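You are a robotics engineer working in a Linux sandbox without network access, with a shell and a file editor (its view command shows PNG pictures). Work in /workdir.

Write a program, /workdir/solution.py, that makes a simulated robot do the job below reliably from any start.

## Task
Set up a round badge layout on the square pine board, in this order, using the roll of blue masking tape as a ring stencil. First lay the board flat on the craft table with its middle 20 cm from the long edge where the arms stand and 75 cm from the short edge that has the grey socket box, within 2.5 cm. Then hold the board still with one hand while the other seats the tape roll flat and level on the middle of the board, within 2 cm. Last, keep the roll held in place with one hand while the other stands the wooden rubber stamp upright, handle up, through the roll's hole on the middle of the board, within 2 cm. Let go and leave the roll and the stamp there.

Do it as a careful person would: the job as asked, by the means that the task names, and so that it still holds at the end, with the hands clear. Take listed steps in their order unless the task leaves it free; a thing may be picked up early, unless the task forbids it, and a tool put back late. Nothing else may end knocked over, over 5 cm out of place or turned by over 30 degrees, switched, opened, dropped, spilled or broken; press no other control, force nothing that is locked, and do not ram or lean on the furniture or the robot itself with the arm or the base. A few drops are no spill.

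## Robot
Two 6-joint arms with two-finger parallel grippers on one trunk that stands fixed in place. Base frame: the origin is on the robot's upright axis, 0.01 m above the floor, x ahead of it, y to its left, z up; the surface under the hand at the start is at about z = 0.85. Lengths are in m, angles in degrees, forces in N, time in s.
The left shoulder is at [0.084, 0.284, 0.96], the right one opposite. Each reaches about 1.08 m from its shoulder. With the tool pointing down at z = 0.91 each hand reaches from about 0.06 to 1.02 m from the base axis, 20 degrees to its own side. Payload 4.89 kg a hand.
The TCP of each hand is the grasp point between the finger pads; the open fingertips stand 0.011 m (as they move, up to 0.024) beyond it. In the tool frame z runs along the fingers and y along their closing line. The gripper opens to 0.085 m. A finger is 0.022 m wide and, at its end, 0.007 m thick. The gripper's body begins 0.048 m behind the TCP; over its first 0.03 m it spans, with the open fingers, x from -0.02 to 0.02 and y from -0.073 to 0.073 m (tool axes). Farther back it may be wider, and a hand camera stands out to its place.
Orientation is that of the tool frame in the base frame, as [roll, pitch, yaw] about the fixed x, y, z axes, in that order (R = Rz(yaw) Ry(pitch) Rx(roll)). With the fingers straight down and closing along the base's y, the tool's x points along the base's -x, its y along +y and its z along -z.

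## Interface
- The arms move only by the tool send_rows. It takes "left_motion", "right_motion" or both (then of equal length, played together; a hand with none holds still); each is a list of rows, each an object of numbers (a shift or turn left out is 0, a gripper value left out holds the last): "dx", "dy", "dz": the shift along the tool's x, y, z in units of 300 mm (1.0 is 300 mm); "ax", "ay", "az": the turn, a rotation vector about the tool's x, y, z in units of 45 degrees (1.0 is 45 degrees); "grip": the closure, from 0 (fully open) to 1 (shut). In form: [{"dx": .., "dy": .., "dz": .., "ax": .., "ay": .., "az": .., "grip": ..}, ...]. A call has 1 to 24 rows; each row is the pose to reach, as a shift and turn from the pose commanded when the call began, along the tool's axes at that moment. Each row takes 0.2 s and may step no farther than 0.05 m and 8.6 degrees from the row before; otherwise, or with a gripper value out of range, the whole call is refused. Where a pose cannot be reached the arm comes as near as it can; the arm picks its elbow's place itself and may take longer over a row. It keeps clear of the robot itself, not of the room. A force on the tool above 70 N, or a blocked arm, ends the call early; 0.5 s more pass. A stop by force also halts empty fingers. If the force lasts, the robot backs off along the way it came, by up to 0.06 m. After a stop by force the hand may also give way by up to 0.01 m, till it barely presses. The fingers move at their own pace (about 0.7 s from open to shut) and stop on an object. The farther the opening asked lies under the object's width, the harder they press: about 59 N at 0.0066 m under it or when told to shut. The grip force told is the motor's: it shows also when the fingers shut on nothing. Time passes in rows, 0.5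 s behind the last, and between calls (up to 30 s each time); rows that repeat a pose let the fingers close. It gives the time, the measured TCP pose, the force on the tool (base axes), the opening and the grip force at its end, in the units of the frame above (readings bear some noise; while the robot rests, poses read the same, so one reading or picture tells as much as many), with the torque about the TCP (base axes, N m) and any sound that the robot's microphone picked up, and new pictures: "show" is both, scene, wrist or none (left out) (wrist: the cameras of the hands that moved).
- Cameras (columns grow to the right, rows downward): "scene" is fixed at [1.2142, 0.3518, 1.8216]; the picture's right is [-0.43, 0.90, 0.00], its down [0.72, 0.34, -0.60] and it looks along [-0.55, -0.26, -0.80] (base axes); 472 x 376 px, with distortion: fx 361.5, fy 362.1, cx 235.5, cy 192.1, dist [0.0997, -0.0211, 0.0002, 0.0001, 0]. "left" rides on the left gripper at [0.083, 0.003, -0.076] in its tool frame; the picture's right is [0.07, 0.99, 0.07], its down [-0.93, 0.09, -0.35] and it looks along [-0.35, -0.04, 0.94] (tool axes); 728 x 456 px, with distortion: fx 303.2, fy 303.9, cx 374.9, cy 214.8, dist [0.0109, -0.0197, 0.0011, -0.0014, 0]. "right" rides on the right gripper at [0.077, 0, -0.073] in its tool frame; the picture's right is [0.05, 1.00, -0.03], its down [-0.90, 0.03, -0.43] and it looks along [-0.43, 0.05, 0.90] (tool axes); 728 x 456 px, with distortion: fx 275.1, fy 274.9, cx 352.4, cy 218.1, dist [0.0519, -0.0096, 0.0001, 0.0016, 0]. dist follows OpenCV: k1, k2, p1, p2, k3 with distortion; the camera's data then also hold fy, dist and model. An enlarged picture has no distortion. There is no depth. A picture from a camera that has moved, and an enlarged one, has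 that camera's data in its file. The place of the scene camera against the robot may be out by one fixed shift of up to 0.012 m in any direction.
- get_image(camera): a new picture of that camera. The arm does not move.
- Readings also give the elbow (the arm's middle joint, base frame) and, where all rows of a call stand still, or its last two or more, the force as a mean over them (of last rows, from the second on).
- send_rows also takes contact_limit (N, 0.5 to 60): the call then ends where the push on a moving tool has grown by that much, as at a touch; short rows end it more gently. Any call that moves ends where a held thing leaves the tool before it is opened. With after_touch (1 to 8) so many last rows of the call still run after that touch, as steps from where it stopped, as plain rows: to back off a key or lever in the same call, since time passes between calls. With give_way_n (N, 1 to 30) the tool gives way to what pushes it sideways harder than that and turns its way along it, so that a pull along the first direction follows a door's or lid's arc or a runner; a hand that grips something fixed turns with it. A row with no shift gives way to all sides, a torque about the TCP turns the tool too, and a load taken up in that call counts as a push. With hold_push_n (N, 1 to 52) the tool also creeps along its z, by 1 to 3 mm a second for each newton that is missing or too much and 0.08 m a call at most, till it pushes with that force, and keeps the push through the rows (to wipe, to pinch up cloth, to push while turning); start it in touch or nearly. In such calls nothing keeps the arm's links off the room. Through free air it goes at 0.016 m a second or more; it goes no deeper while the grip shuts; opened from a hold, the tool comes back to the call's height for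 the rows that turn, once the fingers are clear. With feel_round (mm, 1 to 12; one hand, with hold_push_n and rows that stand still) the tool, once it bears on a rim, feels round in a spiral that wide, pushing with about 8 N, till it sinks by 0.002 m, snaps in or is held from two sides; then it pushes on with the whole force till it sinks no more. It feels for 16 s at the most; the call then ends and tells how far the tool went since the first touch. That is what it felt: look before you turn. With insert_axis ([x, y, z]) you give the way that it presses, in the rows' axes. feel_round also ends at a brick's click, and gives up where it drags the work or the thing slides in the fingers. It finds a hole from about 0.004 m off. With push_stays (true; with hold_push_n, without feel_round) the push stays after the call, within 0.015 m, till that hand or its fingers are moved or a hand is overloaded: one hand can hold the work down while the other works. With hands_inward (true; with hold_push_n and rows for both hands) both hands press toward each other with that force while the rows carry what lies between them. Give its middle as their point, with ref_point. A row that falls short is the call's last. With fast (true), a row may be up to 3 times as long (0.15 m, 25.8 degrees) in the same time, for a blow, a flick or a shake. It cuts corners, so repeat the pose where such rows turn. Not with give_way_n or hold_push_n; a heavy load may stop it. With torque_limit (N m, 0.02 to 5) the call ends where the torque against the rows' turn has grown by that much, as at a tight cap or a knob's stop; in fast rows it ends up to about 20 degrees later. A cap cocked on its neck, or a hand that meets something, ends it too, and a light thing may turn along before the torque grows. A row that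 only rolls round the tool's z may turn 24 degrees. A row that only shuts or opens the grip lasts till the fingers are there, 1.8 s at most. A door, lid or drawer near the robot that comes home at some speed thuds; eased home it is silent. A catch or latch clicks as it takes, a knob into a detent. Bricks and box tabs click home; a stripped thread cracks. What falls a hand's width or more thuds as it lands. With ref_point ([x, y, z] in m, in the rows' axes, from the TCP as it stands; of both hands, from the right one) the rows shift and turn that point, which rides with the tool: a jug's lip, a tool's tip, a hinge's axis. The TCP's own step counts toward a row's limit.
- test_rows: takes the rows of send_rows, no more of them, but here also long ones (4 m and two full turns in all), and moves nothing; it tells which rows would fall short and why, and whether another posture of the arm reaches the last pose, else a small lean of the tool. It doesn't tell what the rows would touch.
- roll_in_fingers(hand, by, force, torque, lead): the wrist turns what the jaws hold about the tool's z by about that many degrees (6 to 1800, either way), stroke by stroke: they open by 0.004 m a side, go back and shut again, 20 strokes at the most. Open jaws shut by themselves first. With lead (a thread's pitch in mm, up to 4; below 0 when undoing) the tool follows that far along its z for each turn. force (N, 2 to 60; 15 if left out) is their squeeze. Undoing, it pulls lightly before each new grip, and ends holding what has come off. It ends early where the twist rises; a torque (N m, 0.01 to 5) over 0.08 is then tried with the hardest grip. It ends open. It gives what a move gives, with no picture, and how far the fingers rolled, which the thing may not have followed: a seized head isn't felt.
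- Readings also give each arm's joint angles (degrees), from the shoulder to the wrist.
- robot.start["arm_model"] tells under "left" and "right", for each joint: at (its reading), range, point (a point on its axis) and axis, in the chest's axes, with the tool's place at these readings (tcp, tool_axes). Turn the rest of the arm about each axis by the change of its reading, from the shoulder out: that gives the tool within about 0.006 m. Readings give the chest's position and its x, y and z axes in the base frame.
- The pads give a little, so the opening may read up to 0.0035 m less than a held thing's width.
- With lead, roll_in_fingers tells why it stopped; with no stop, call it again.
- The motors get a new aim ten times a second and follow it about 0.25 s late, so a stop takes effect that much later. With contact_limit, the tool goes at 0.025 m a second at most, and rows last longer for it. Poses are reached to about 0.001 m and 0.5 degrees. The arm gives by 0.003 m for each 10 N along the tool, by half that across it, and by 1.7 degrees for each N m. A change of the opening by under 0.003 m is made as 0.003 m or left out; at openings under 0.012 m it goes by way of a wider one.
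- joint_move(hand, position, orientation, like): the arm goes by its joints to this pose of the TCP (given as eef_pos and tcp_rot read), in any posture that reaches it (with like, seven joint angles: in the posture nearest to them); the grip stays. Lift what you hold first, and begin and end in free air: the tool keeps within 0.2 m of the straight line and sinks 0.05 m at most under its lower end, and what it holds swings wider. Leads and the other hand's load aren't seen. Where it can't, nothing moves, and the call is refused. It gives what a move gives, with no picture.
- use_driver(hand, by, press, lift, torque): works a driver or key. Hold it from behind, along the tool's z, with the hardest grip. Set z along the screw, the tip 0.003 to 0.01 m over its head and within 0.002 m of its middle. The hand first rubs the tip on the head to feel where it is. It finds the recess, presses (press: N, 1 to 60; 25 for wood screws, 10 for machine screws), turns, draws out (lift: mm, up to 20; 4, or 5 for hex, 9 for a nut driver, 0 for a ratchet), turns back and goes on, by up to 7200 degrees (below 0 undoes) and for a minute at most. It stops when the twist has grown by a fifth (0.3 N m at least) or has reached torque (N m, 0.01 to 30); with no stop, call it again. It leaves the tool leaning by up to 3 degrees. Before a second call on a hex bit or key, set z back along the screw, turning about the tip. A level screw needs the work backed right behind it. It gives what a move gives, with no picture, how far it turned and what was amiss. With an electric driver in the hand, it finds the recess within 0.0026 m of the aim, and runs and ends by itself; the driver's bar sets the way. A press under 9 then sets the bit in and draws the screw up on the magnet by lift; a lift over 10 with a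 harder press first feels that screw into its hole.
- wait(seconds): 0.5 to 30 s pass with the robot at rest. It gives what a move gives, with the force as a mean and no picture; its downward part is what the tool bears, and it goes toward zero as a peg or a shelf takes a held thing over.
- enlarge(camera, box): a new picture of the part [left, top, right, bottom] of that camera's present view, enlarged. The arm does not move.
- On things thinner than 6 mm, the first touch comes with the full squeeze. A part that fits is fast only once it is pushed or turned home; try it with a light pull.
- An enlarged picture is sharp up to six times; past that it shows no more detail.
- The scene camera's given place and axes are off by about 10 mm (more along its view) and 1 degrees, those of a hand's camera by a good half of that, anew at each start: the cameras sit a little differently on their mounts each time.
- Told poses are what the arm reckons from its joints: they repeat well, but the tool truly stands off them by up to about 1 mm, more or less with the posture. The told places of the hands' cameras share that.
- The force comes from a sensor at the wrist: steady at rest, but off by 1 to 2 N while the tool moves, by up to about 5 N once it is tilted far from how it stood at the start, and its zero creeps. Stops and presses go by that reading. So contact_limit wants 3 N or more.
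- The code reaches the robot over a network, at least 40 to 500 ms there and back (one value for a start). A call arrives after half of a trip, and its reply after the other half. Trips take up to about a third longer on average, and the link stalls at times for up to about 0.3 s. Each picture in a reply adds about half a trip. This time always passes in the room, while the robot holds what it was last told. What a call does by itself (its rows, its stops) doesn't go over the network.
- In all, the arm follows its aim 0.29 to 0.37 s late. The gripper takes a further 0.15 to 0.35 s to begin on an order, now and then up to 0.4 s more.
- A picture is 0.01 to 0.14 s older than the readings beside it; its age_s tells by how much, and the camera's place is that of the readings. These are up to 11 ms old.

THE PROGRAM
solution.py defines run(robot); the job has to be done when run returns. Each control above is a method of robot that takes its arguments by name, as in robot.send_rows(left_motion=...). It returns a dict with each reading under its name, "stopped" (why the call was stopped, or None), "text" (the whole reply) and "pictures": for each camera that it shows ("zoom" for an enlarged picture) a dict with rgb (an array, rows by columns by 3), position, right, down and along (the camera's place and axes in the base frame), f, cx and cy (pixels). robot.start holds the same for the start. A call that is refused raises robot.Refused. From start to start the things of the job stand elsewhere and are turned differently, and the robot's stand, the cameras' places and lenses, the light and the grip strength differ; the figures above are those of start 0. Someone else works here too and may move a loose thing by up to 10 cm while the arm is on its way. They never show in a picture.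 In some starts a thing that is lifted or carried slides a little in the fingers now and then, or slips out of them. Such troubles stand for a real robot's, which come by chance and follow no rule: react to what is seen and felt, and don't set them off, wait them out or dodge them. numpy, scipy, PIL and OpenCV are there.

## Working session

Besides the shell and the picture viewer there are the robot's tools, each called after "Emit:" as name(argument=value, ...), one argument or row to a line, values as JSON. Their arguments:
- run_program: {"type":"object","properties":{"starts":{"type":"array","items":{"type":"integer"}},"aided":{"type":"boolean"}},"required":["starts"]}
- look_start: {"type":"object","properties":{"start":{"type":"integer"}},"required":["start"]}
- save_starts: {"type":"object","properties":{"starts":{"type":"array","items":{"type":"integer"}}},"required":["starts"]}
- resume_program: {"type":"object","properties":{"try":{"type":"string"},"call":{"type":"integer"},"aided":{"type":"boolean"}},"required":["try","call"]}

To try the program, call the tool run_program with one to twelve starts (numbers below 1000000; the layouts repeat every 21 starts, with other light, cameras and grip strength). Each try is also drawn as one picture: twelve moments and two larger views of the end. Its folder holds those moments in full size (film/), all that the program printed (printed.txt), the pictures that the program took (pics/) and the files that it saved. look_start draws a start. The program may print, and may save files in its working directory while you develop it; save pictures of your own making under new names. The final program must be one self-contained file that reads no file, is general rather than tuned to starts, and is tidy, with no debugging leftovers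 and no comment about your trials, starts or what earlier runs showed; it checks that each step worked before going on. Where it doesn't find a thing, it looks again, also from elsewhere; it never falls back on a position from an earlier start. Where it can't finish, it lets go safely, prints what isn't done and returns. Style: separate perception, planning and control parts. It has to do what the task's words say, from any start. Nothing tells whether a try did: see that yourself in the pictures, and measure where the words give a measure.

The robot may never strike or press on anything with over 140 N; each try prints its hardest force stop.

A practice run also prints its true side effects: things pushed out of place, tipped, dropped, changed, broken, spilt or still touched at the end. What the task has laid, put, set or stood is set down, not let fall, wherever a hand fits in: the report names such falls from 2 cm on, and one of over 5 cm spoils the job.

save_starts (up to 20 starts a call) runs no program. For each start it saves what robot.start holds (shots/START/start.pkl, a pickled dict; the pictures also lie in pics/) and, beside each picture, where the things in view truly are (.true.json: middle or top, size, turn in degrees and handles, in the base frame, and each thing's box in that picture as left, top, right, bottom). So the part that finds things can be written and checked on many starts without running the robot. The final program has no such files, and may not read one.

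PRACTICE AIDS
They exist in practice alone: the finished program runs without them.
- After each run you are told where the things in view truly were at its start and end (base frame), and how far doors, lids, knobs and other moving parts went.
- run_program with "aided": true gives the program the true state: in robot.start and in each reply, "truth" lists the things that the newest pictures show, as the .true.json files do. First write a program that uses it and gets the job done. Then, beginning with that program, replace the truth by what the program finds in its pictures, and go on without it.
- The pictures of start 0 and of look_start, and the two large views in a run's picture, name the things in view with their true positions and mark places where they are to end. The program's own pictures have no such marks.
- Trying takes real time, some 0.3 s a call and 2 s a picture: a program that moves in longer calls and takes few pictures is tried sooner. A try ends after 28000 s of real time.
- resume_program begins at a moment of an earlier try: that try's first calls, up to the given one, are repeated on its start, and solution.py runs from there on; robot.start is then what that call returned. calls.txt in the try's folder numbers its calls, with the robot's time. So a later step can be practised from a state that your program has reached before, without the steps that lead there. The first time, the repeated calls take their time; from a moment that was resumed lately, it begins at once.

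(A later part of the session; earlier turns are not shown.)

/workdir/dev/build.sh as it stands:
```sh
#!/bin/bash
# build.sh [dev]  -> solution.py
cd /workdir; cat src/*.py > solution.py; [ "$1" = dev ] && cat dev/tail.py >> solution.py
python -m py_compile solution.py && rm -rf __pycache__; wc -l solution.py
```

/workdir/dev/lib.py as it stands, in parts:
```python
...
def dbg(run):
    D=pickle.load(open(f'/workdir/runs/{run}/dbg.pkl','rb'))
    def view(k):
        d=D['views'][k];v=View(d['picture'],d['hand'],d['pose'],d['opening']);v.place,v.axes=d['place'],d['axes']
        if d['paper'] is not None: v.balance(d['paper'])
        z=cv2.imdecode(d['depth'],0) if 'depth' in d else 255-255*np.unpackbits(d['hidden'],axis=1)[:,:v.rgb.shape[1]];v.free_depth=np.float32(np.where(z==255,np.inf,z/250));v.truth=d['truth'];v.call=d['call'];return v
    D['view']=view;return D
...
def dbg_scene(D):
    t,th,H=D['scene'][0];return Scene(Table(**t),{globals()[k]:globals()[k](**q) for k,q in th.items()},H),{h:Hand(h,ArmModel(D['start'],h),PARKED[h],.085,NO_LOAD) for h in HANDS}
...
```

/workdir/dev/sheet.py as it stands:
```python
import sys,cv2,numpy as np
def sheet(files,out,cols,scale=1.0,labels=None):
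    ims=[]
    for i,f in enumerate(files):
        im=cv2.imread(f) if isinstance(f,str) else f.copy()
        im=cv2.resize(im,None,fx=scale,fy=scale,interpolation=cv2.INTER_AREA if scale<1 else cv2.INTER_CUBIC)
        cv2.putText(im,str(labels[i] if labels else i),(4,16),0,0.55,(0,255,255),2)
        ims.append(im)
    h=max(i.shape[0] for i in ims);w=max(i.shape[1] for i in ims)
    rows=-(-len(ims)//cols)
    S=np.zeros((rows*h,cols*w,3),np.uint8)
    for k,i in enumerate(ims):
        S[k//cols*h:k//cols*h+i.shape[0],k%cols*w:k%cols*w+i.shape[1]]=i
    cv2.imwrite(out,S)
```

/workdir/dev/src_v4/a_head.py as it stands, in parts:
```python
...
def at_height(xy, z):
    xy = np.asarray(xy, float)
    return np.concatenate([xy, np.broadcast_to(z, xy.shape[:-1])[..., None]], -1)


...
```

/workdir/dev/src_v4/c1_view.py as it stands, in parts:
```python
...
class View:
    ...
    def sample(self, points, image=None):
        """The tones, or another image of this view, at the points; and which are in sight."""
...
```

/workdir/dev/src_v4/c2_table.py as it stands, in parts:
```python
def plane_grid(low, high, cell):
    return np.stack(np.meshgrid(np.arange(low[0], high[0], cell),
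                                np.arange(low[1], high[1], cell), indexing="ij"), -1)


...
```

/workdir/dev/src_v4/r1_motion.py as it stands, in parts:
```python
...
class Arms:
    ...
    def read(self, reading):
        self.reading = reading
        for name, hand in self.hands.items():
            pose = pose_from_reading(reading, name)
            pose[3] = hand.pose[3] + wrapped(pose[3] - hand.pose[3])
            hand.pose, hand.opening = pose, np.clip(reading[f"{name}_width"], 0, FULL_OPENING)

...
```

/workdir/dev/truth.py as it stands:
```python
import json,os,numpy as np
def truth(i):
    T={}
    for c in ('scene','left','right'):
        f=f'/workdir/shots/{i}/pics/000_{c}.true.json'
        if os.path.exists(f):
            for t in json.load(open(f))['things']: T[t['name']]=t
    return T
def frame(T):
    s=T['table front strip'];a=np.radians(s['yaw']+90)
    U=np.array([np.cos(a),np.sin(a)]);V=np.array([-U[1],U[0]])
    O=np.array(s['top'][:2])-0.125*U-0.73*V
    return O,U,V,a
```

View /workdir/view/a.png

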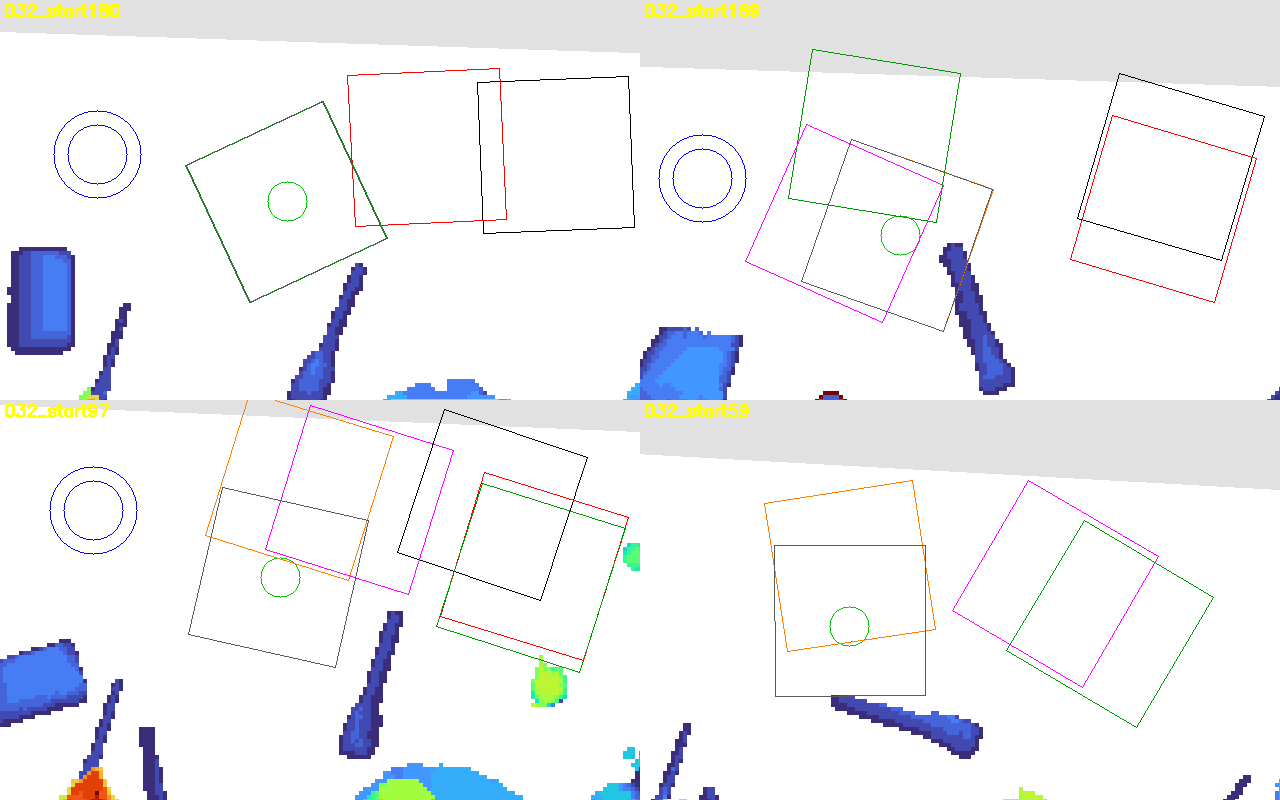

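```bash
cd /workdir && cat > /tmp/a.py <<'E'
exec(open('/workdir/dev/lib.py').read())
ims=[];N=[]
for run in ['032_start169','023_start148']:
    D=dbg(run);sc,hands=dbg_scene(D)
    g=plane_grid(sc.mark-[.13,.13],sc.mark+[.27,.27],.001)
    ks=[u[0] for u in D['updates'] if u[1]=='Board']
    for name,K in (('before',range(18)),('after',ks[-4:-2]),('end',ks[-1:])):
        A=[]
        for k in K:
            v=D['view'](k);c,s=v.sample(at_height(g,sc.table.z+.006),v.rgb);A.append(np.where(s[...,None],c,np.nan).astype('f4'))
        ims.append(np.nan_to_num(np.nanmedian(A,0)).astype('u1')[...,::-1].copy());N.append(run+' '+name)
sheet(ims,'/workdir/view/a.png',3,1,N)
E
python3 /tmp/a.py 2>/dev/null
```

```text
(no output)
```

View /workdir/view/a.png

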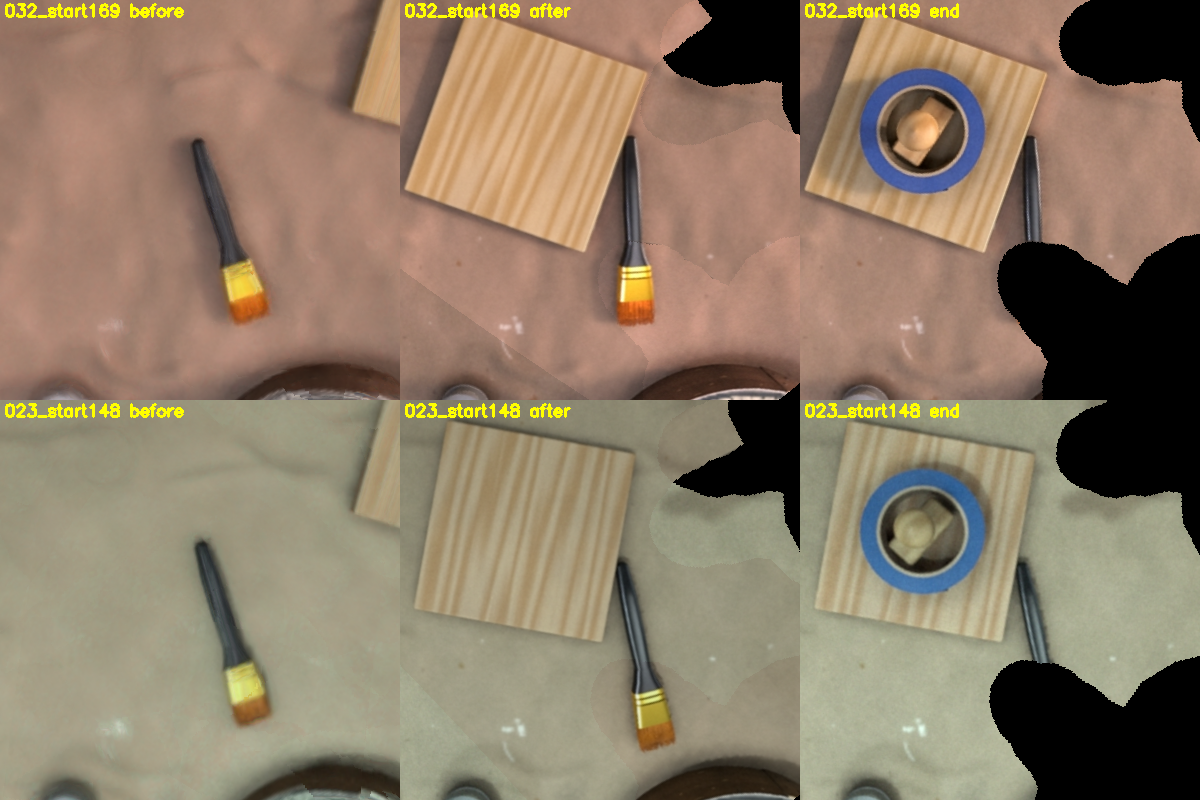

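```bash
cd /workdir && dev/build.sh && python3 dev/lint.py; grep -nE "truth|open\(|pickle|imwrite|debug|MOST_SLANT" solution.py; awk 'length>110' solution.py | wc -l; md5sum solution.py; cp solution.py dev/final_v5.py; rm -rf dev/src_v5; cp -r src dev/src_v5
```

```text
1849 solution.py
unused local eye outline
unused run
0
b18fc8b734b5e279f042713f975f5ed3  solution.py
```

Emit:
run_program(
  starts=[189,190,191,192,193,194,195,196,197,198],
  aided=false,
)

```text
start 189: the program ran to its end; ended at 291 s after 123 calls; force stops 0; side effects: none; picture: runs/033_start189/film.png
truly, at the start (base frame, m): square pine plaque middle [0.699, 0.506, 0.856], turned -178.0 degrees; table front strip top [0.682, 0.07, 0.85], turned -85.0 degrees; masking tape middle [0.627, -0.156, 0.863], turned 164.0 degrees; rubber stamp middle [0.79, -0.175, 0.889], turned -97.0 degrees
truly, at the end (base frame, m): square pine plaque middle [0.75, 0.088, 0.856], turned -178.0 degrees; table front strip top [0.682, 0.07, 0.85], turned -85.0 degrees; masking tape middle [0.749, 0.087, 0.875], turned 163.0 degrees; rubber stamp middle [0.749, 0.088, 0.901], turned -66.0 degrees
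Done: the board is on its mark, with the tape roll and the stamp on its middle.

start 190: the program ran to its end; ended at 426 s after 164 calls; force stops 0; side effects: none; picture: runs/033_start190/film.png
truly, at the start (base frame, m): square pine plaque middle [0.738, 0.362, 0.858], turned 164.0 degrees; table front strip top [0.747, 0.007, 0.852], turned -92.0 degrees; masking tape middle [0.751, -0.222, 0.865], turned 112.0 degrees; rubber stamp middle [0.755, -0.399, 0.891], turned -93.0 degrees
truly, at the end (base frame, m): square pine plaque middle [0.823, 0.017, 0.858], turned 175.0 degrees; table front strip top [0.747, 0.007, 0.852], turned -92.0 degrees; masking tape middle [0.824, 0.016, 0.877], turned 112.0 degrees; rubber stamp middle [0.823, 0.018, 0.903], turned -40.0 degrees
truly, parts that move: heat tool switch slides from 0 (shut) to 9 (open) mm: 0 at the start, 0 to 0 on the way, 0 at the end
Done: the board is on its mark, with the tape roll and the stamp on its middle.

start 191: the program ran to its end; ended at 521 s after 183 calls; force stops 0; side effects: none; picture: runs/033_start191/film.png
truly, at the start (base frame, m): square pine plaque middle [0.726, 0.272, 0.873], turned 102.0 degrees; table front strip top [0.731, 0.052, 0.867], turned -89.0 degrees; masking tape middle [0.71, -0.248, 0.88], turned -101.0 degrees; rubber stamp middle [0.754, -0.443, 0.906], turned -70.0 degrees; dark blue felt squeegee middle [0.944, -0.215, 0.87], turned -126.0 degrees; glue bottle nozzle cap middle [0.914, 0.461, 1.07], turned -49.0 degrees; heat tool plug middle [0.953, -0.619, 0.939], turned -179.0 degrees
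truly, at the end (base frame, m): square pine plaque middle [0.806, 0.071, 0.873], turned 115.0 degrees; table front strip top [0.731, 0.052, 0.867], turned -89.0 degrees; masking tape middle [0.807, 0.072, 0.892], turned -98.0 degrees; rubber stamp middle [0.806, 0.073, 0.918], turned -45.0 degrees; glue bottle nozzle cap middle [0.914, 0.461, 1.07], turned -49.0 degrees
truly, parts that move: heat tool switch slides from 0 (shut) to 9 (open) mm: 0 at the start, 0 to 0 on the way, 0 at the end
Setback: the stamp slipped out of the fingers.
Setback: stopped in row 24 (right hand): the held thing left the tool; the commanded pose is now the measured one.
Done: the board is on its mark, with the tape roll and the stamp on its middle.

start 192: the program ran to its end; ended at 308 s after 118 calls; force stops 0; side effects: none; picture: runs/033_start192/film.png
truly, at the start (base frame, m): square pine plaque middle [0.667, 0.289, 0.871], turned 7.0 degrees; table front strip top [0.675, 0.055, 0.865], turned -92.0 degrees; masking tape middle [0.75, -0.138, 0.877], turned 19.0 degrees; rubber stamp middle [0.735, -0.31, 0.904], turned -75.0 degrees; stain bottle nozzle cap middle [0.609, -0.43, 1.041], turned 68.0 degrees; brown stain squeeze bottle middle [0.612, -0.432, 0.945], turned 68.0 degrees; lid middle [0.72, 0.585, 0.978], turned 123.0 degrees; dark blue felt squeegee middle [0.936, -0.25, 0.867], turned -74.0 degrees; tea tin middle [0.72, 0.585, 0.925], turned 123.0 degrees
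truly, at the end (base frame, m): square pine plaque middle [0.75, 0.064, 0.871], turned -5.0 degrees; table front strip top [0.675, 0.055, 0.865], turned -92.0 degrees; masking tape middle [0.75, 0.065, 0.889], turned 19.0 degrees; rubber stamp middle [0.749, 0.065, 0.916], turned -96.0 degrees; stain bottle nozzle cap middle [0.609, -0.43, 1.041], turned 68.0 degrees; brown stain squeeze bottle middle [0.612, -0.432, 0.945], turned 68.0 degrees; lid middle [0.72, 0.585, 0.978], turned 123.0 degrees; tea tin middle [0.72, 0.585, 0.925], turned 123.0 degrees
truly, parts that move: heat tool switch slides from 0 (shut) to 9 (open) mm: 0 at the start, 0 to 0 on the way, 0 at the end
Done: the board is on its mark, with the tape roll and the stamp on its middle.

start 193: the program ran to its end; ended at 309 s after 111 calls; force stops 0; side effects: none; picture: runs/033_start193/film.png
truly, at the start (base frame, m): 
truly, at the end (base frame, m): square pine plaque middle [0.77, 0.124, 0.861], turned 89.0 degrees; table front strip top [0.705, 0.103, 0.855], turned -85.0 degrees; masking tape middle [0.772, 0.122, 0.879], turned -98.0 degrees; rubber stamp middle [0.77, 0.122, 0.906], turned -40.0 degrees; lid middle [0.613, 0.59, 0.958], turned -130.0 degrees; tea tin middle [0.613, 0.59, 0.909], turned -130.0 degrees; wood stain tin middle [0.668, 0.756, 0.914], turned -45.0 degrees
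Done: the board is on its mark, with the tape roll and the stamp on its middle.

start 194: the program ran to its end; ended at 365 s after 137 calls; force stops 0; side effects: none; picture: runs/033_start194/film.png
truly, at the start (base frame, m): square pine plaque middle [0.716, 0.112, 0.875], turned -118.0 degrees; table front strip top [0.745, 0.016, 0.869], turned -95.0 degrees; masking tape middle [0.71, -0.225, 0.881], turned -121.0 degrees; rubber stamp middle [0.802, -0.544, 0.908], turned -78.0 degrees
truly, at the end (base frame, m): square pine plaque middle [0.821, 0.03, 0.875], turned -119.0 degrees; table front strip top [0.745, 0.016, 0.869], turned -95.0 degrees; masking tape middle [0.822, 0.028, 0.893], turned -120.0 degrees; rubber stamp middle [0.822, 0.028, 0.92], turned -41.0 degrees
truly, parts that move: heat tool switch slides from 0 (shut) to 9 (open) mm: 0 at the start, 0 to 0 on the way, 0 at the end
Done: the board is on its mark, with the tape roll and the stamp on its middle.

start 195: the program ran to its end; ended at 639 s after 226 calls; force stops 0; side effects: none; picture: runs/033_start195/film.png
truly, at the start (base frame, m): square pine plaque middle [0.727, 0.267, 0.861], turned -86.0 degrees; table front strip top [0.736, 0.07, 0.855], turned -85.0 degrees; masking tape middle [0.842, -0.15, 0.867], turned -1.0 degrees; rubber stamp middle [0.775, -0.375, 0.894], turned -86.0 degrees; wide flat glue brush middle [0.915, 0.166, 0.861], turned 87.0 degrees; lid middle [0.859, 0.526, 0.962], turned 110.0 degrees; tea tin middle [0.859, 0.526, 0.911], turned 110.0 degrees; glue bottle nozzle cap middle [0.918, -0.502, 1.057], turned 95.0 degrees
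truly, at the end (base frame, m): square pine plaque middle [0.801, 0.096, 0.861], turned -82.0 degrees; table front strip top [0.736, 0.07, 0.855], turned -85.0 degrees; masking tape middle [0.807, 0.101, 0.879], turned 1.0 degrees; rubber stamp middle [0.805, 0.1, 0.906], turned 140.0 degrees; lid middle [0.859, 0.526, 0.962], turned 110.0 degrees; glue bottle nozzle cap middle [0.918, -0.502, 1.057], turned 95.0 degrees
truly, parts that move: heat tool switch slides from 0 (shut) to 9 (open) mm: 0 at the start, 0 to 0 on the way, 0 at the end
Setback: stopped in row 13 (right hand): the held thing left the tool; the commanded pose is now the measured one.
Setback: stopped in row 22 (right hand): the held thing left the tool; the commanded pose is now the measured one.
Done: the board is on its mark, with the tape roll and the stamp on its middle.

start 196: the program ran to its end; ended at 402 s after 146 calls; force stops 0; side effects: none; picture: runs/033_start196/film.png
truly, at the start (base frame, m): square pine plaque middle [0.733, 0.268, 0.874], turned 89.0 degrees; table front strip top [0.725, -0.044, 0.868], turned -93.0 degrees; masking tape middle [0.802, -0.504, 0.881], turned -94.0 degrees; rubber stamp middle [0.711, -0.543, 0.907], turned -97.0 degrees; mug middle [0.677, -0.282, 0.919], turned -113.0 degrees; wide flat glue brush middle [0.907, 0.043, 0.874], turned 79.0 degrees; dark blue felt squeegee middle [0.936, -0.328, 0.871], turned -156.0 degrees
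truly, at the end (base frame, m): square pine plaque middle [0.795, -0.028, 0.874], turned 93.0 degrees; table front strip top [0.725, -0.044, 0.868], turned -93.0 degrees; masking tape middle [0.794, -0.03, 0.893], turned -94.0 degrees; rubber stamp middle [0.794, -0.03, 0.919], turned -40.0 degrees; mug middle [0.677, -0.282, 0.919], turned -113.0 degrees
truly, parts that move: heat tool switch slides from 0 (shut) to 9 (open) mm: 0 at the start, 0 to 0 on the way, 0 at the end
Done: the board is on its mark, with the tape roll and the stamp on its middle.

start 197: the program ran to its end; ended at 292 s after 117 calls; force stops 0; side effects: none; picture: runs/033_start197/film.png
truly, at the start (base frame, m): square pine plaque middle [0.718, 0.242, 0.858], turned 108.0 degrees; table front strip top [0.697, -0.042, 0.852], turned -94.0 degrees; masking tape middle [0.797, -0.233, 0.865], turned 173.0 degrees; rubber stamp middle [0.653, -0.252, 0.891], turned -76.0 degrees; glue bottle nozzle cap middle [0.688, -0.382, 1.055], turned -16.0 degrees; big white glue bottle middle [0.688, -0.382, 0.946], turned -16.0 degrees
truly, at the end (base frame, m): square pine plaque middle [0.767, -0.028, 0.858], turned 99.0 degrees; table front strip top [0.697, -0.042, 0.852], turned -94.0 degrees; masking tape middle [0.766, -0.028, 0.877], turned -137.0 degrees; rubber stamp middle [0.767, -0.028, 0.903], turned -40.0 degrees; glue bottle nozzle cap middle [0.688, -0.382, 1.055], turned -16.0 degrees; big white glue bottle middle [0.688, -0.382, 0.946], turned -16.0 degrees; mug middle [0.795, 0.523, 0.901], turned -8.0 degrees
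truly, parts that move: heat tool switch slides from 0 (shut) to 9 (open) mm: 0 at the start, 0 to 0 on the way, 0 at the end
Done: the board is on its mark, with the tape roll and the stamp on its middle.

start 198: the program ran to its end; ended at 367 s after 126 calls; force stops 0; side effects: none; picture: runs/033_start198/film.png
truly, at the start (base frame, m): square pine plaque middle [0.796, 0.382, 0.87], turned -179.0 degrees; table front strip top [0.744, 0.008, 0.864], turned -88.0 degrees; masking tape middle [0.723, -0.326, 0.876], turned -35.0 degrees; rubber stamp middle [0.775, -0.45, 0.903], turned -74.0 degrees; stain bottle nozzle cap middle [0.787, -0.166, 1.04], turned 133.0 degrees; brown stain squeeze bottle middle [0.789, -0.164, 0.944], turned 133.0 degrees
truly, at the end (base frame, m): square pine plaque middle [0.812, 0.022, 0.87], turned -160.0 degrees; table front strip top [0.744, 0.008, 0.864], turned -88.0 degrees; masking tape middle [0.81, 0.025, 0.888], turned -34.0 degrees; rubber stamp middle [0.811, 0.023, 0.915], turned -43.0 degrees; lid middle [0.669, 0.649, 0.972], turned 139.0 degrees; tea tin middle [0.669, 0.649, 0.921], turned 139.0 degrees; stain bottle nozzle cap middle [0.787, -0.166, 1.04], turned 133.0 degrees
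truly, parts that move: heat tool switch slides from 0 (shut) to 9 (open) mm: 0 at the start, 0 to 0 on the way, 0 at the end
Done: the board is on its mark, with the tape roll and the stamp on its middle.
```

Emit:
run_program(
  starts=[199,200,201,202,203,204,205,206,207,208],
  aided=false,
)

```text
start 199: the program ran to its end; ended at 297 s after 119 calls; force stops 0; side effects: none; picture: runs/034_start199/film.png
truly, at the start (base frame, m): square pine plaque middle [0.771, 0.35, 0.859], turned 88.0 degrees; table front strip top [0.682, 0.01, 0.853], turned -94.0 degrees; masking tape middle [0.637, -0.156, 0.865], turned -127.0 degrees; rubber stamp middle [0.723, -0.578, 0.892], turned -113.0 degrees
truly, at the end (base frame, m): square pine plaque middle [0.748, 0.025, 0.859], turned 89.0 degrees; table front strip top [0.682, 0.01, 0.853], turned -94.0 degrees; masking tape middle [0.747, 0.025, 0.877], turned -126.0 degrees; rubber stamp middle [0.747, 0.025, 0.904], turned -80.0 degrees
truly, parts that move: heat tool switch slides from 0 (shut) to 9 (open) mm: 0 at the start, 0 to 0 on the way, 0 at the end
Done: the board is on its mark, with the tape roll and the stamp on its middle.

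start 200: the program ran to its end; ended at 330 s after 136 calls; force stops 0; side effects: none; picture: runs/034_start200/film.png
truly, at the start (base frame, m): square pine plaque middle [0.737, 0.461, 0.867], turned 74.0 degrees; table front strip top [0.693, 0.051, 0.861], turned -87.0 degrees; masking tape middle [0.647, -0.177, 0.873], turned -35.0 degrees; rubber stamp middle [0.659, -0.488, 0.9], turned -80.0 degrees; ink bottle cap middle [0.831, -0.187, 0.985], turned -76.0 degrees; glue stick middle [0.675, -0.341, 0.909], turned 170.0 degrees; black ink bottle middle [0.831, -0.187, 0.925], turned -76.0 degrees; wide flat glue brush middle [0.947, 0.16, 0.867], turned 75.0 degrees
truly, at the end (base frame, m): square pine plaque middle [0.765, 0.073, 0.867], turned 106.0 degrees; table front strip top [0.693, 0.051, 0.861], turned -87.0 degrees; masking tape middle [0.766, 0.071, 0.885], turned -8.0 degrees; rubber stamp middle [0.768, 0.071, 0.912], turned -39.0 degrees; glue stick middle [0.675, -0.341, 0.909], turned 170.0 degrees; ink bottle cap middle [0.831, -0.187, 0.985], turned -76.0 degrees
truly, parts that move: heat tool switch slides from 0 (shut) to 9 (open) mm: 0 at the start, 0 to 0 on the way, 0 at the end
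Setback: stopped in row 5 (right hand): the held thing left the tool; the commanded pose is now the measured one.
Done: the board is on its mark, with the tape roll and the stamp on its middle.

start 201: the program ran to its end; ended at 293 s after 123 calls; force stops 0; side effects: none; picture: runs/034_start201/film.png
truly, at the start (base frame, m): square pine plaque middle [0.723, 0.394, 0.874], turned -178.0 degrees; table front strip top [0.706, 0.042, 0.868], turned -92.0 degrees; masking tape middle [0.722, -0.178, 0.881], turned 7.0 degrees; rubber stamp middle [0.626, -0.373, 0.907], turned -87.0 degrees
truly, at the end (base frame, m): square pine plaque middle [0.774, 0.053, 0.874], turned -155.0 degrees; table front strip top [0.706, 0.042, 0.868], turned -92.0 degrees; masking tape middle [0.774, 0.054, 0.893], turned 8.0 degrees; rubber stamp middle [0.775, 0.054, 0.919], turned -40.0 degrees; lid middle [0.671, -0.602, 0.981], turned 164.0 degrees; tea tin middle [0.671, -0.602, 0.927], turned 164.0 degrees; wood stain tin middle [0.76, 0.683, 0.927], turned -16.0 degrees
truly, parts that move: heat tool switch slides from 0 (shut) to 9 (open) mm: 0 at the start, 0 to 0 on the way, 0 at the end
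Done: the board is on its mark, with the tape roll and the stamp on its middle.

start 202: the program ran to its end; ended at 340 s after 129 calls; force stops 0; side effects: none; picture: runs/034_start202/film.png
truly, at the start (base frame, m): square pine plaque middle [0.66, 0.316, 0.867], turned -18.0 degrees; table front strip top [0.675, 0.035, 0.861], turned -92.0 degrees; masking tape middle [0.668, -0.182, 0.874], turned -88.0 degrees; rubber stamp middle [0.632, -0.331, 0.9], turned -104.0 degrees; glue stick middle [0.724, 0.496, 0.91], turned -164.0 degrees; ink bottle cap middle [0.886, 0.386, 0.985], turned 107.0 degrees; dark blue felt squeegee middle [0.88, -0.261, 0.864], turned 16.0 degrees; black ink bottle middle [0.886, 0.386, 0.925], turned 107.0 degrees; wide flat glue brush middle [0.88, 0.169, 0.867], turned -16.0 degrees; wood stain tin middle [0.606, -0.558, 0.92], turned 152.0 degrees
truly, at the end (base frame, m): square pine plaque middle [0.753, 0.054, 0.867], turned -2.0 degrees; table front strip top [0.675, 0.035, 0.861], turned -92.0 degrees; masking tape middle [0.753, 0.052, 0.886], turned -80.0 degrees; rubber stamp middle [0.753, 0.052, 0.912], turned -40.0 degrees; wood stain tin middle [0.606, -0.558, 0.92], turned 152.0 degrees; glue stick middle [0.724, 0.496, 0.91], turned -164.0 degrees; ink bottle cap middle [0.886, 0.386, 0.985], turned 107.0 degrees
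truly, parts that move: heat tool switch slides from 0 (shut) to 9 (open) mm: 0 at the start, 0 to 0 on the way, 0 at the end
Done: the board is on its mark, with the tape roll and the stamp on its middle.

start 203: the program ran to its end; ended at 273 s after 112 calls; force stops 0; side effects: none; picture: runs/034_start203/film.png
truly, at the start (base frame, m): square pine plaque middle [0.717, 0.204, 0.866], turned -141.0 degrees; table front strip top [0.747, 0.08, 0.86], turned -83.0 degrees; masking tape middle [0.736, -0.226, 0.872], turned 14.0 degrees; rubber stamp middle [0.863, -0.441, 0.899], turned -79.0 degrees; stain bottle nozzle cap middle [0.649, 0.455, 1.036], turned -80.0 degrees; brown stain squeeze bottle middle [0.645, 0.454, 0.94], turned -80.0 degrees; glue stick middle [0.884, -0.296, 0.908], turned 47.0 degrees; glue bottle nozzle cap middle [0.906, -0.137, 1.062], turned -80.0 degrees; big white glue bottle middle [0.906, -0.137, 0.954], turned -80.0 degrees
truly, at the end (base frame, m): square pine plaque middle [0.813, 0.098, 0.866], turned -137.0 degrees; table front strip top [0.747, 0.08, 0.86], turned -83.0 degrees; masking tape middle [0.816, 0.099, 0.884], turned 12.0 degrees; rubber stamp middle [0.815, 0.098, 0.911], turned -55.0 degrees; stain bottle nozzle cap middle [0.649, 0.455, 1.036], turned -80.0 degrees; brown stain squeeze bottle middle [0.645, 0.454, 0.94], turned -80.0 degrees
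truly, parts that move: heat tool switch slides from 0 (shut) to 9 (open) mm: 0 at the start, 0 to 0 on the way, 0 at the end
Done: the board is on its mark, with the tape roll and the stamp on its middle.

start 204: the program ran to its end; ended at 338 s after 125 calls; force stops 0; side effects: glue brush was pushed out of place; picture: runs/034_start204/film.png
truly, at the start (base frame, m): square pine plaque middle [0.639, 0.294, 0.858], turned 89.0 degrees; table front strip top [0.68, -0.011, 0.852], turned -89.0 degrees; masking tape middle [0.657, -0.409, 0.865], turned -41.0 degrees; rubber stamp middle [0.657, -0.536, 0.891], turned -91.0 degrees; ink bottle cap middle [0.653, -0.204, 0.976], turned -39.0 degrees; black ink bottle middle [0.653, -0.204, 0.916], turned -39.0 degrees; wood stain tin middle [0.681, 0.534, 0.911], turned 162.0 degrees; wide flat glue brush middle [0.865, 0.119, 0.858], turned -2.0 degrees
truly, at the end (base frame, m): square pine plaque middle [0.753, 0.007, 0.858], turned 59.0 degrees; table front strip top [0.68, -0.011, 0.852], turned -89.0 degrees; masking tape middle [0.751, 0.007, 0.877], turned -41.0 degrees; rubber stamp middle [0.751, 0.008, 0.903], turned -40.0 degrees; wood stain tin middle [0.681, 0.534, 0.911], turned 162.0 degrees; ink bottle cap middle [0.653, -0.204, 0.976], turned -39.0 degrees; black ink bottle middle [0.653, -0.204, 0.916], turned -39.0 degrees; lid middle [0.89, 0.428, 0.96], turned 112.0 degrees
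truly, parts that move: heat tool switch slides from 0 (shut) to 9 (open) mm: 0 at the start, 0 to 0 on the way, 0 at the end
Done: the board is on its mark, with the tape roll and the stamp on its middle.

start 205: the program ran to its end; ended at 262 s after 108 calls; force stops 0; side effects: none; picture: runs/034_start205/film.png
truly, at the start (base frame, m): square pine plaque middle [0.636, 0.289, 0.863], turned 4.0 degrees; table front strip top [0.672, 0.043, 0.857], turned -92.0 degrees; masking tape middle [0.771, -0.279, 0.87], turned 13.0 degrees; rubber stamp middle [0.612, -0.203, 0.896], turned -92.0 degrees; lid middle [0.913, 0.358, 0.963], turned 119.0 degrees; tea tin middle [0.913, 0.358, 0.913], turned 119.0 degrees; dark blue felt squeegee middle [0.953, -0.253, 0.86], turned -136.0 degrees; round paint brush middle [0.945, -0.165, 0.864], turned -18.0 degrees
truly, at the end (base frame, m): square pine plaque middle [0.749, 0.062, 0.863], turned 36.0 degrees; table front strip top [0.672, 0.043, 0.857], turned -92.0 degrees; masking tape middle [0.749, 0.062, 0.882], turned 14.0 degrees; rubber stamp middle [0.748, 0.06, 0.908], turned -39.0 degrees
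truly, parts that move: heat tool switch slides from 0 (shut) to 9 (open) mm: 0 at the start, 0 to 0 on the way, 0 at the end
Done: the board is on its mark, with the tape roll and the stamp on its middle.

start 206: the program ran to its end; ended at 332 s after 125 calls; force stops 0; side effects: none; picture: runs/034_start206/film.png
truly, at the start (base frame, m): square pine plaque middle [0.81, 0.286, 0.872], turned -121.0 degrees; table front strip top [0.737, -0.054, 0.866], turned -93.0 degrees; masking tape middle [0.676, -0.467, 0.878], turned -86.0 degrees; rubber stamp middle [0.804, -0.52, 0.905], turned -78.0 degrees; ink bottle cap middle [0.815, -0.367, 0.99], turned -80.0 degrees; black ink bottle middle [0.815, -0.367, 0.93], turned -80.0 degrees
truly, at the end (base frame, m): square pine plaque middle [0.806, -0.038, 0.872], turned -92.0 degrees; table front strip top [0.737, -0.054, 0.866], turned -93.0 degrees; masking tape middle [0.805, -0.038, 0.89], turned -86.0 degrees; rubber stamp middle [0.805, -0.037, 0.917], turned -40.0 degrees; ink bottle cap middle [0.815, -0.367, 0.99], turned -80.0 degrees; black ink bottle middle [0.815, -0.367, 0.93], turned -80.0 degrees
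truly, parts that move: heat tool switch slides from 0 (shut) to 9 (open) mm: 0 at the start, 0 to 0 on the way, 0 at the end
Done: the board is on its mark, with the tape roll and the stamp on its middle.

start 207: the program ran to its end; ended at 247 s after 104 calls; force stops 0; side effects: none; picture: runs/034_start207/film.png
truly, at the start (base frame, m): square pine plaque middle [0.721, 0.126, 0.871], turned -100.0 degrees; table front strip top [0.695, -0.078, 0.865], turned -96.0 degrees; masking tape middle [0.673, -0.31, 0.877], turned -21.0 degrees; rubber stamp middle [0.569, -0.601, 0.904], turned -94.0 degrees; dark blue felt squeegee middle [0.868, -0.369, 0.867], turned -147.0 degrees; wide flat glue brush middle [0.921, 0.024, 0.871], turned 66.0 degrees
truly, at the end (base frame, m): square pine plaque middle [0.764, -0.066, 0.871], turned -73.0 degrees; table front strip top [0.695, -0.078, 0.865], turned -96.0 degrees; masking tape middle [0.762, -0.065, 0.889], turned -20.0 degrees; rubber stamp middle [0.762, -0.067, 0.916], turned -39.0 degrees
truly, parts that move: heat tool switch slides from 0 (shut) to 9 (open) mm: 0 at the start, 0 to 0 on the way, 0 at the end
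Done: the board is on its mark, with the tape roll and the stamp on its middle.

start 208: the program ran to its end; ended at 317 s after 127 calls; force stops 0; side effects: none; picture: runs/034_start208/film.png
truly, at the start (base frame, m): square pine plaque middle [0.76, 0.29, 0.861], turned -40.0 degrees; table front strip top [0.754, 0.016, 0.855], turned -94.0 degrees; masking tape middle [0.709, -0.372, 0.867], turned -72.0 degrees; rubber stamp middle [0.714, -0.515, 0.894], turned -82.0 degrees; ink bottle cap middle [0.771, -0.173, 0.979], turned 120.0 degrees; black ink bottle middle [0.771, -0.173, 0.919], turned 120.0 degrees
truly, at the end (base frame, m): square pine plaque middle [0.828, 0.028, 0.861], turned 5.0 degrees; table front strip top [0.754, 0.016, 0.855], turned -94.0 degrees; masking tape middle [0.827, 0.028, 0.879], turned -72.0 degrees; rubber stamp middle [0.827, 0.028, 0.906], turned -40.0 degrees; ink bottle cap middle [0.771, -0.173, 0.979], turned 120.0 degrees
truly, parts that move: heat tool switch slides from 0 (shut) to 9 (open) mm: 0 at the start, 0 to 0 on the way, 0 at the end
Done: the board is on its mark, with the tape roll and the stamp on its middle.
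```

```bash
cd /workdir; python3 - <<'E'
import sys,glob,os; sys.path.insert(0,'/workdir/dev')
import cv2
from sheet import sheet
R='/workdir/runs/034_start204/pics/'
n=[os.path.basename(f)[:-4] for f in sorted(glob.glob(R+'*.png'))]
n=[n[19]]+n[21:29]
sheet([cv2.imread(R+k+'.png') for k in n],'/workdir/view/a.png',3,0.6,n)
E
dev/build.sh dev
```

```text
1914 solution.py
```

View /workdir/view/a.png

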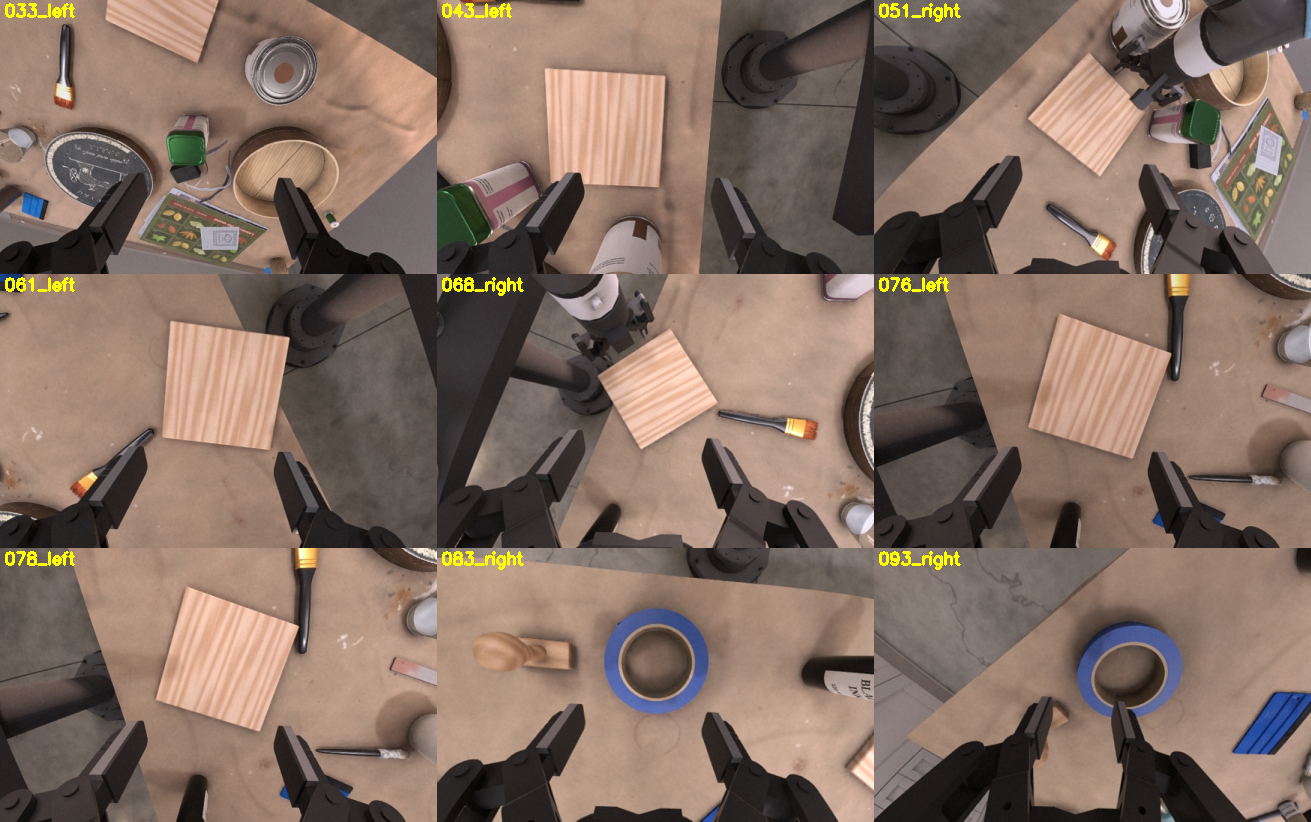

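Emit:
run_program(
  starts=[204],
  aided=true,
)

```text
start 204: the program ran to its end; ended at 324 s after 123 calls; force stops 0; side effects: none; picture: runs/035_start204/film.png
truly, at the start (base frame, m): square pine plaque middle [0.639, 0.294, 0.858], turned 89.0 degrees; table front strip top [0.68, -0.011, 0.852], turned -89.0 degrees; masking tape middle [0.657, -0.409, 0.865], turned -41.0 degrees; rubber stamp middle [0.657, -0.536, 0.891], turned -91.0 degrees; ink bottle cap middle [0.653, -0.204, 0.976], turned -39.0 degrees; black ink bottle middle [0.653, -0.204, 0.916], turned -39.0 degrees; wood stain tin middle [0.681, 0.534, 0.911], turned 162.0 degrees; wide flat glue brush middle [0.865, 0.119, 0.858], turned -2.0 degrees
truly, at the end (base frame, m): square pine plaque middle [0.754, 0.011, 0.858], turned 85.0 degrees; table front strip top [0.68, -0.011, 0.852], turned -89.0 degrees; masking tape middle [0.754, 0.011, 0.877], turned -42.0 degrees; rubber stamp middle [0.753, 0.012, 0.903], turned -40.0 degrees; wood stain tin middle [0.681, 0.534, 0.911], turned 162.0 degrees; ink bottle cap middle [0.653, -0.204, 0.976], turned -39.0 degrees; black ink bottle middle [0.653, -0.204, 0.916], turned -39.0 degrees; lid middle [0.89, 0.428, 0.96], turned 112.0 degrees
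truly, parts that move: heat tool switch slides from 0 (shut) to 9 (open) mm: 0 at the start, 0 to 0 on the way, 0 at the end
Done: the board is on its mark, with the tape roll and the stamp on its middle.
```

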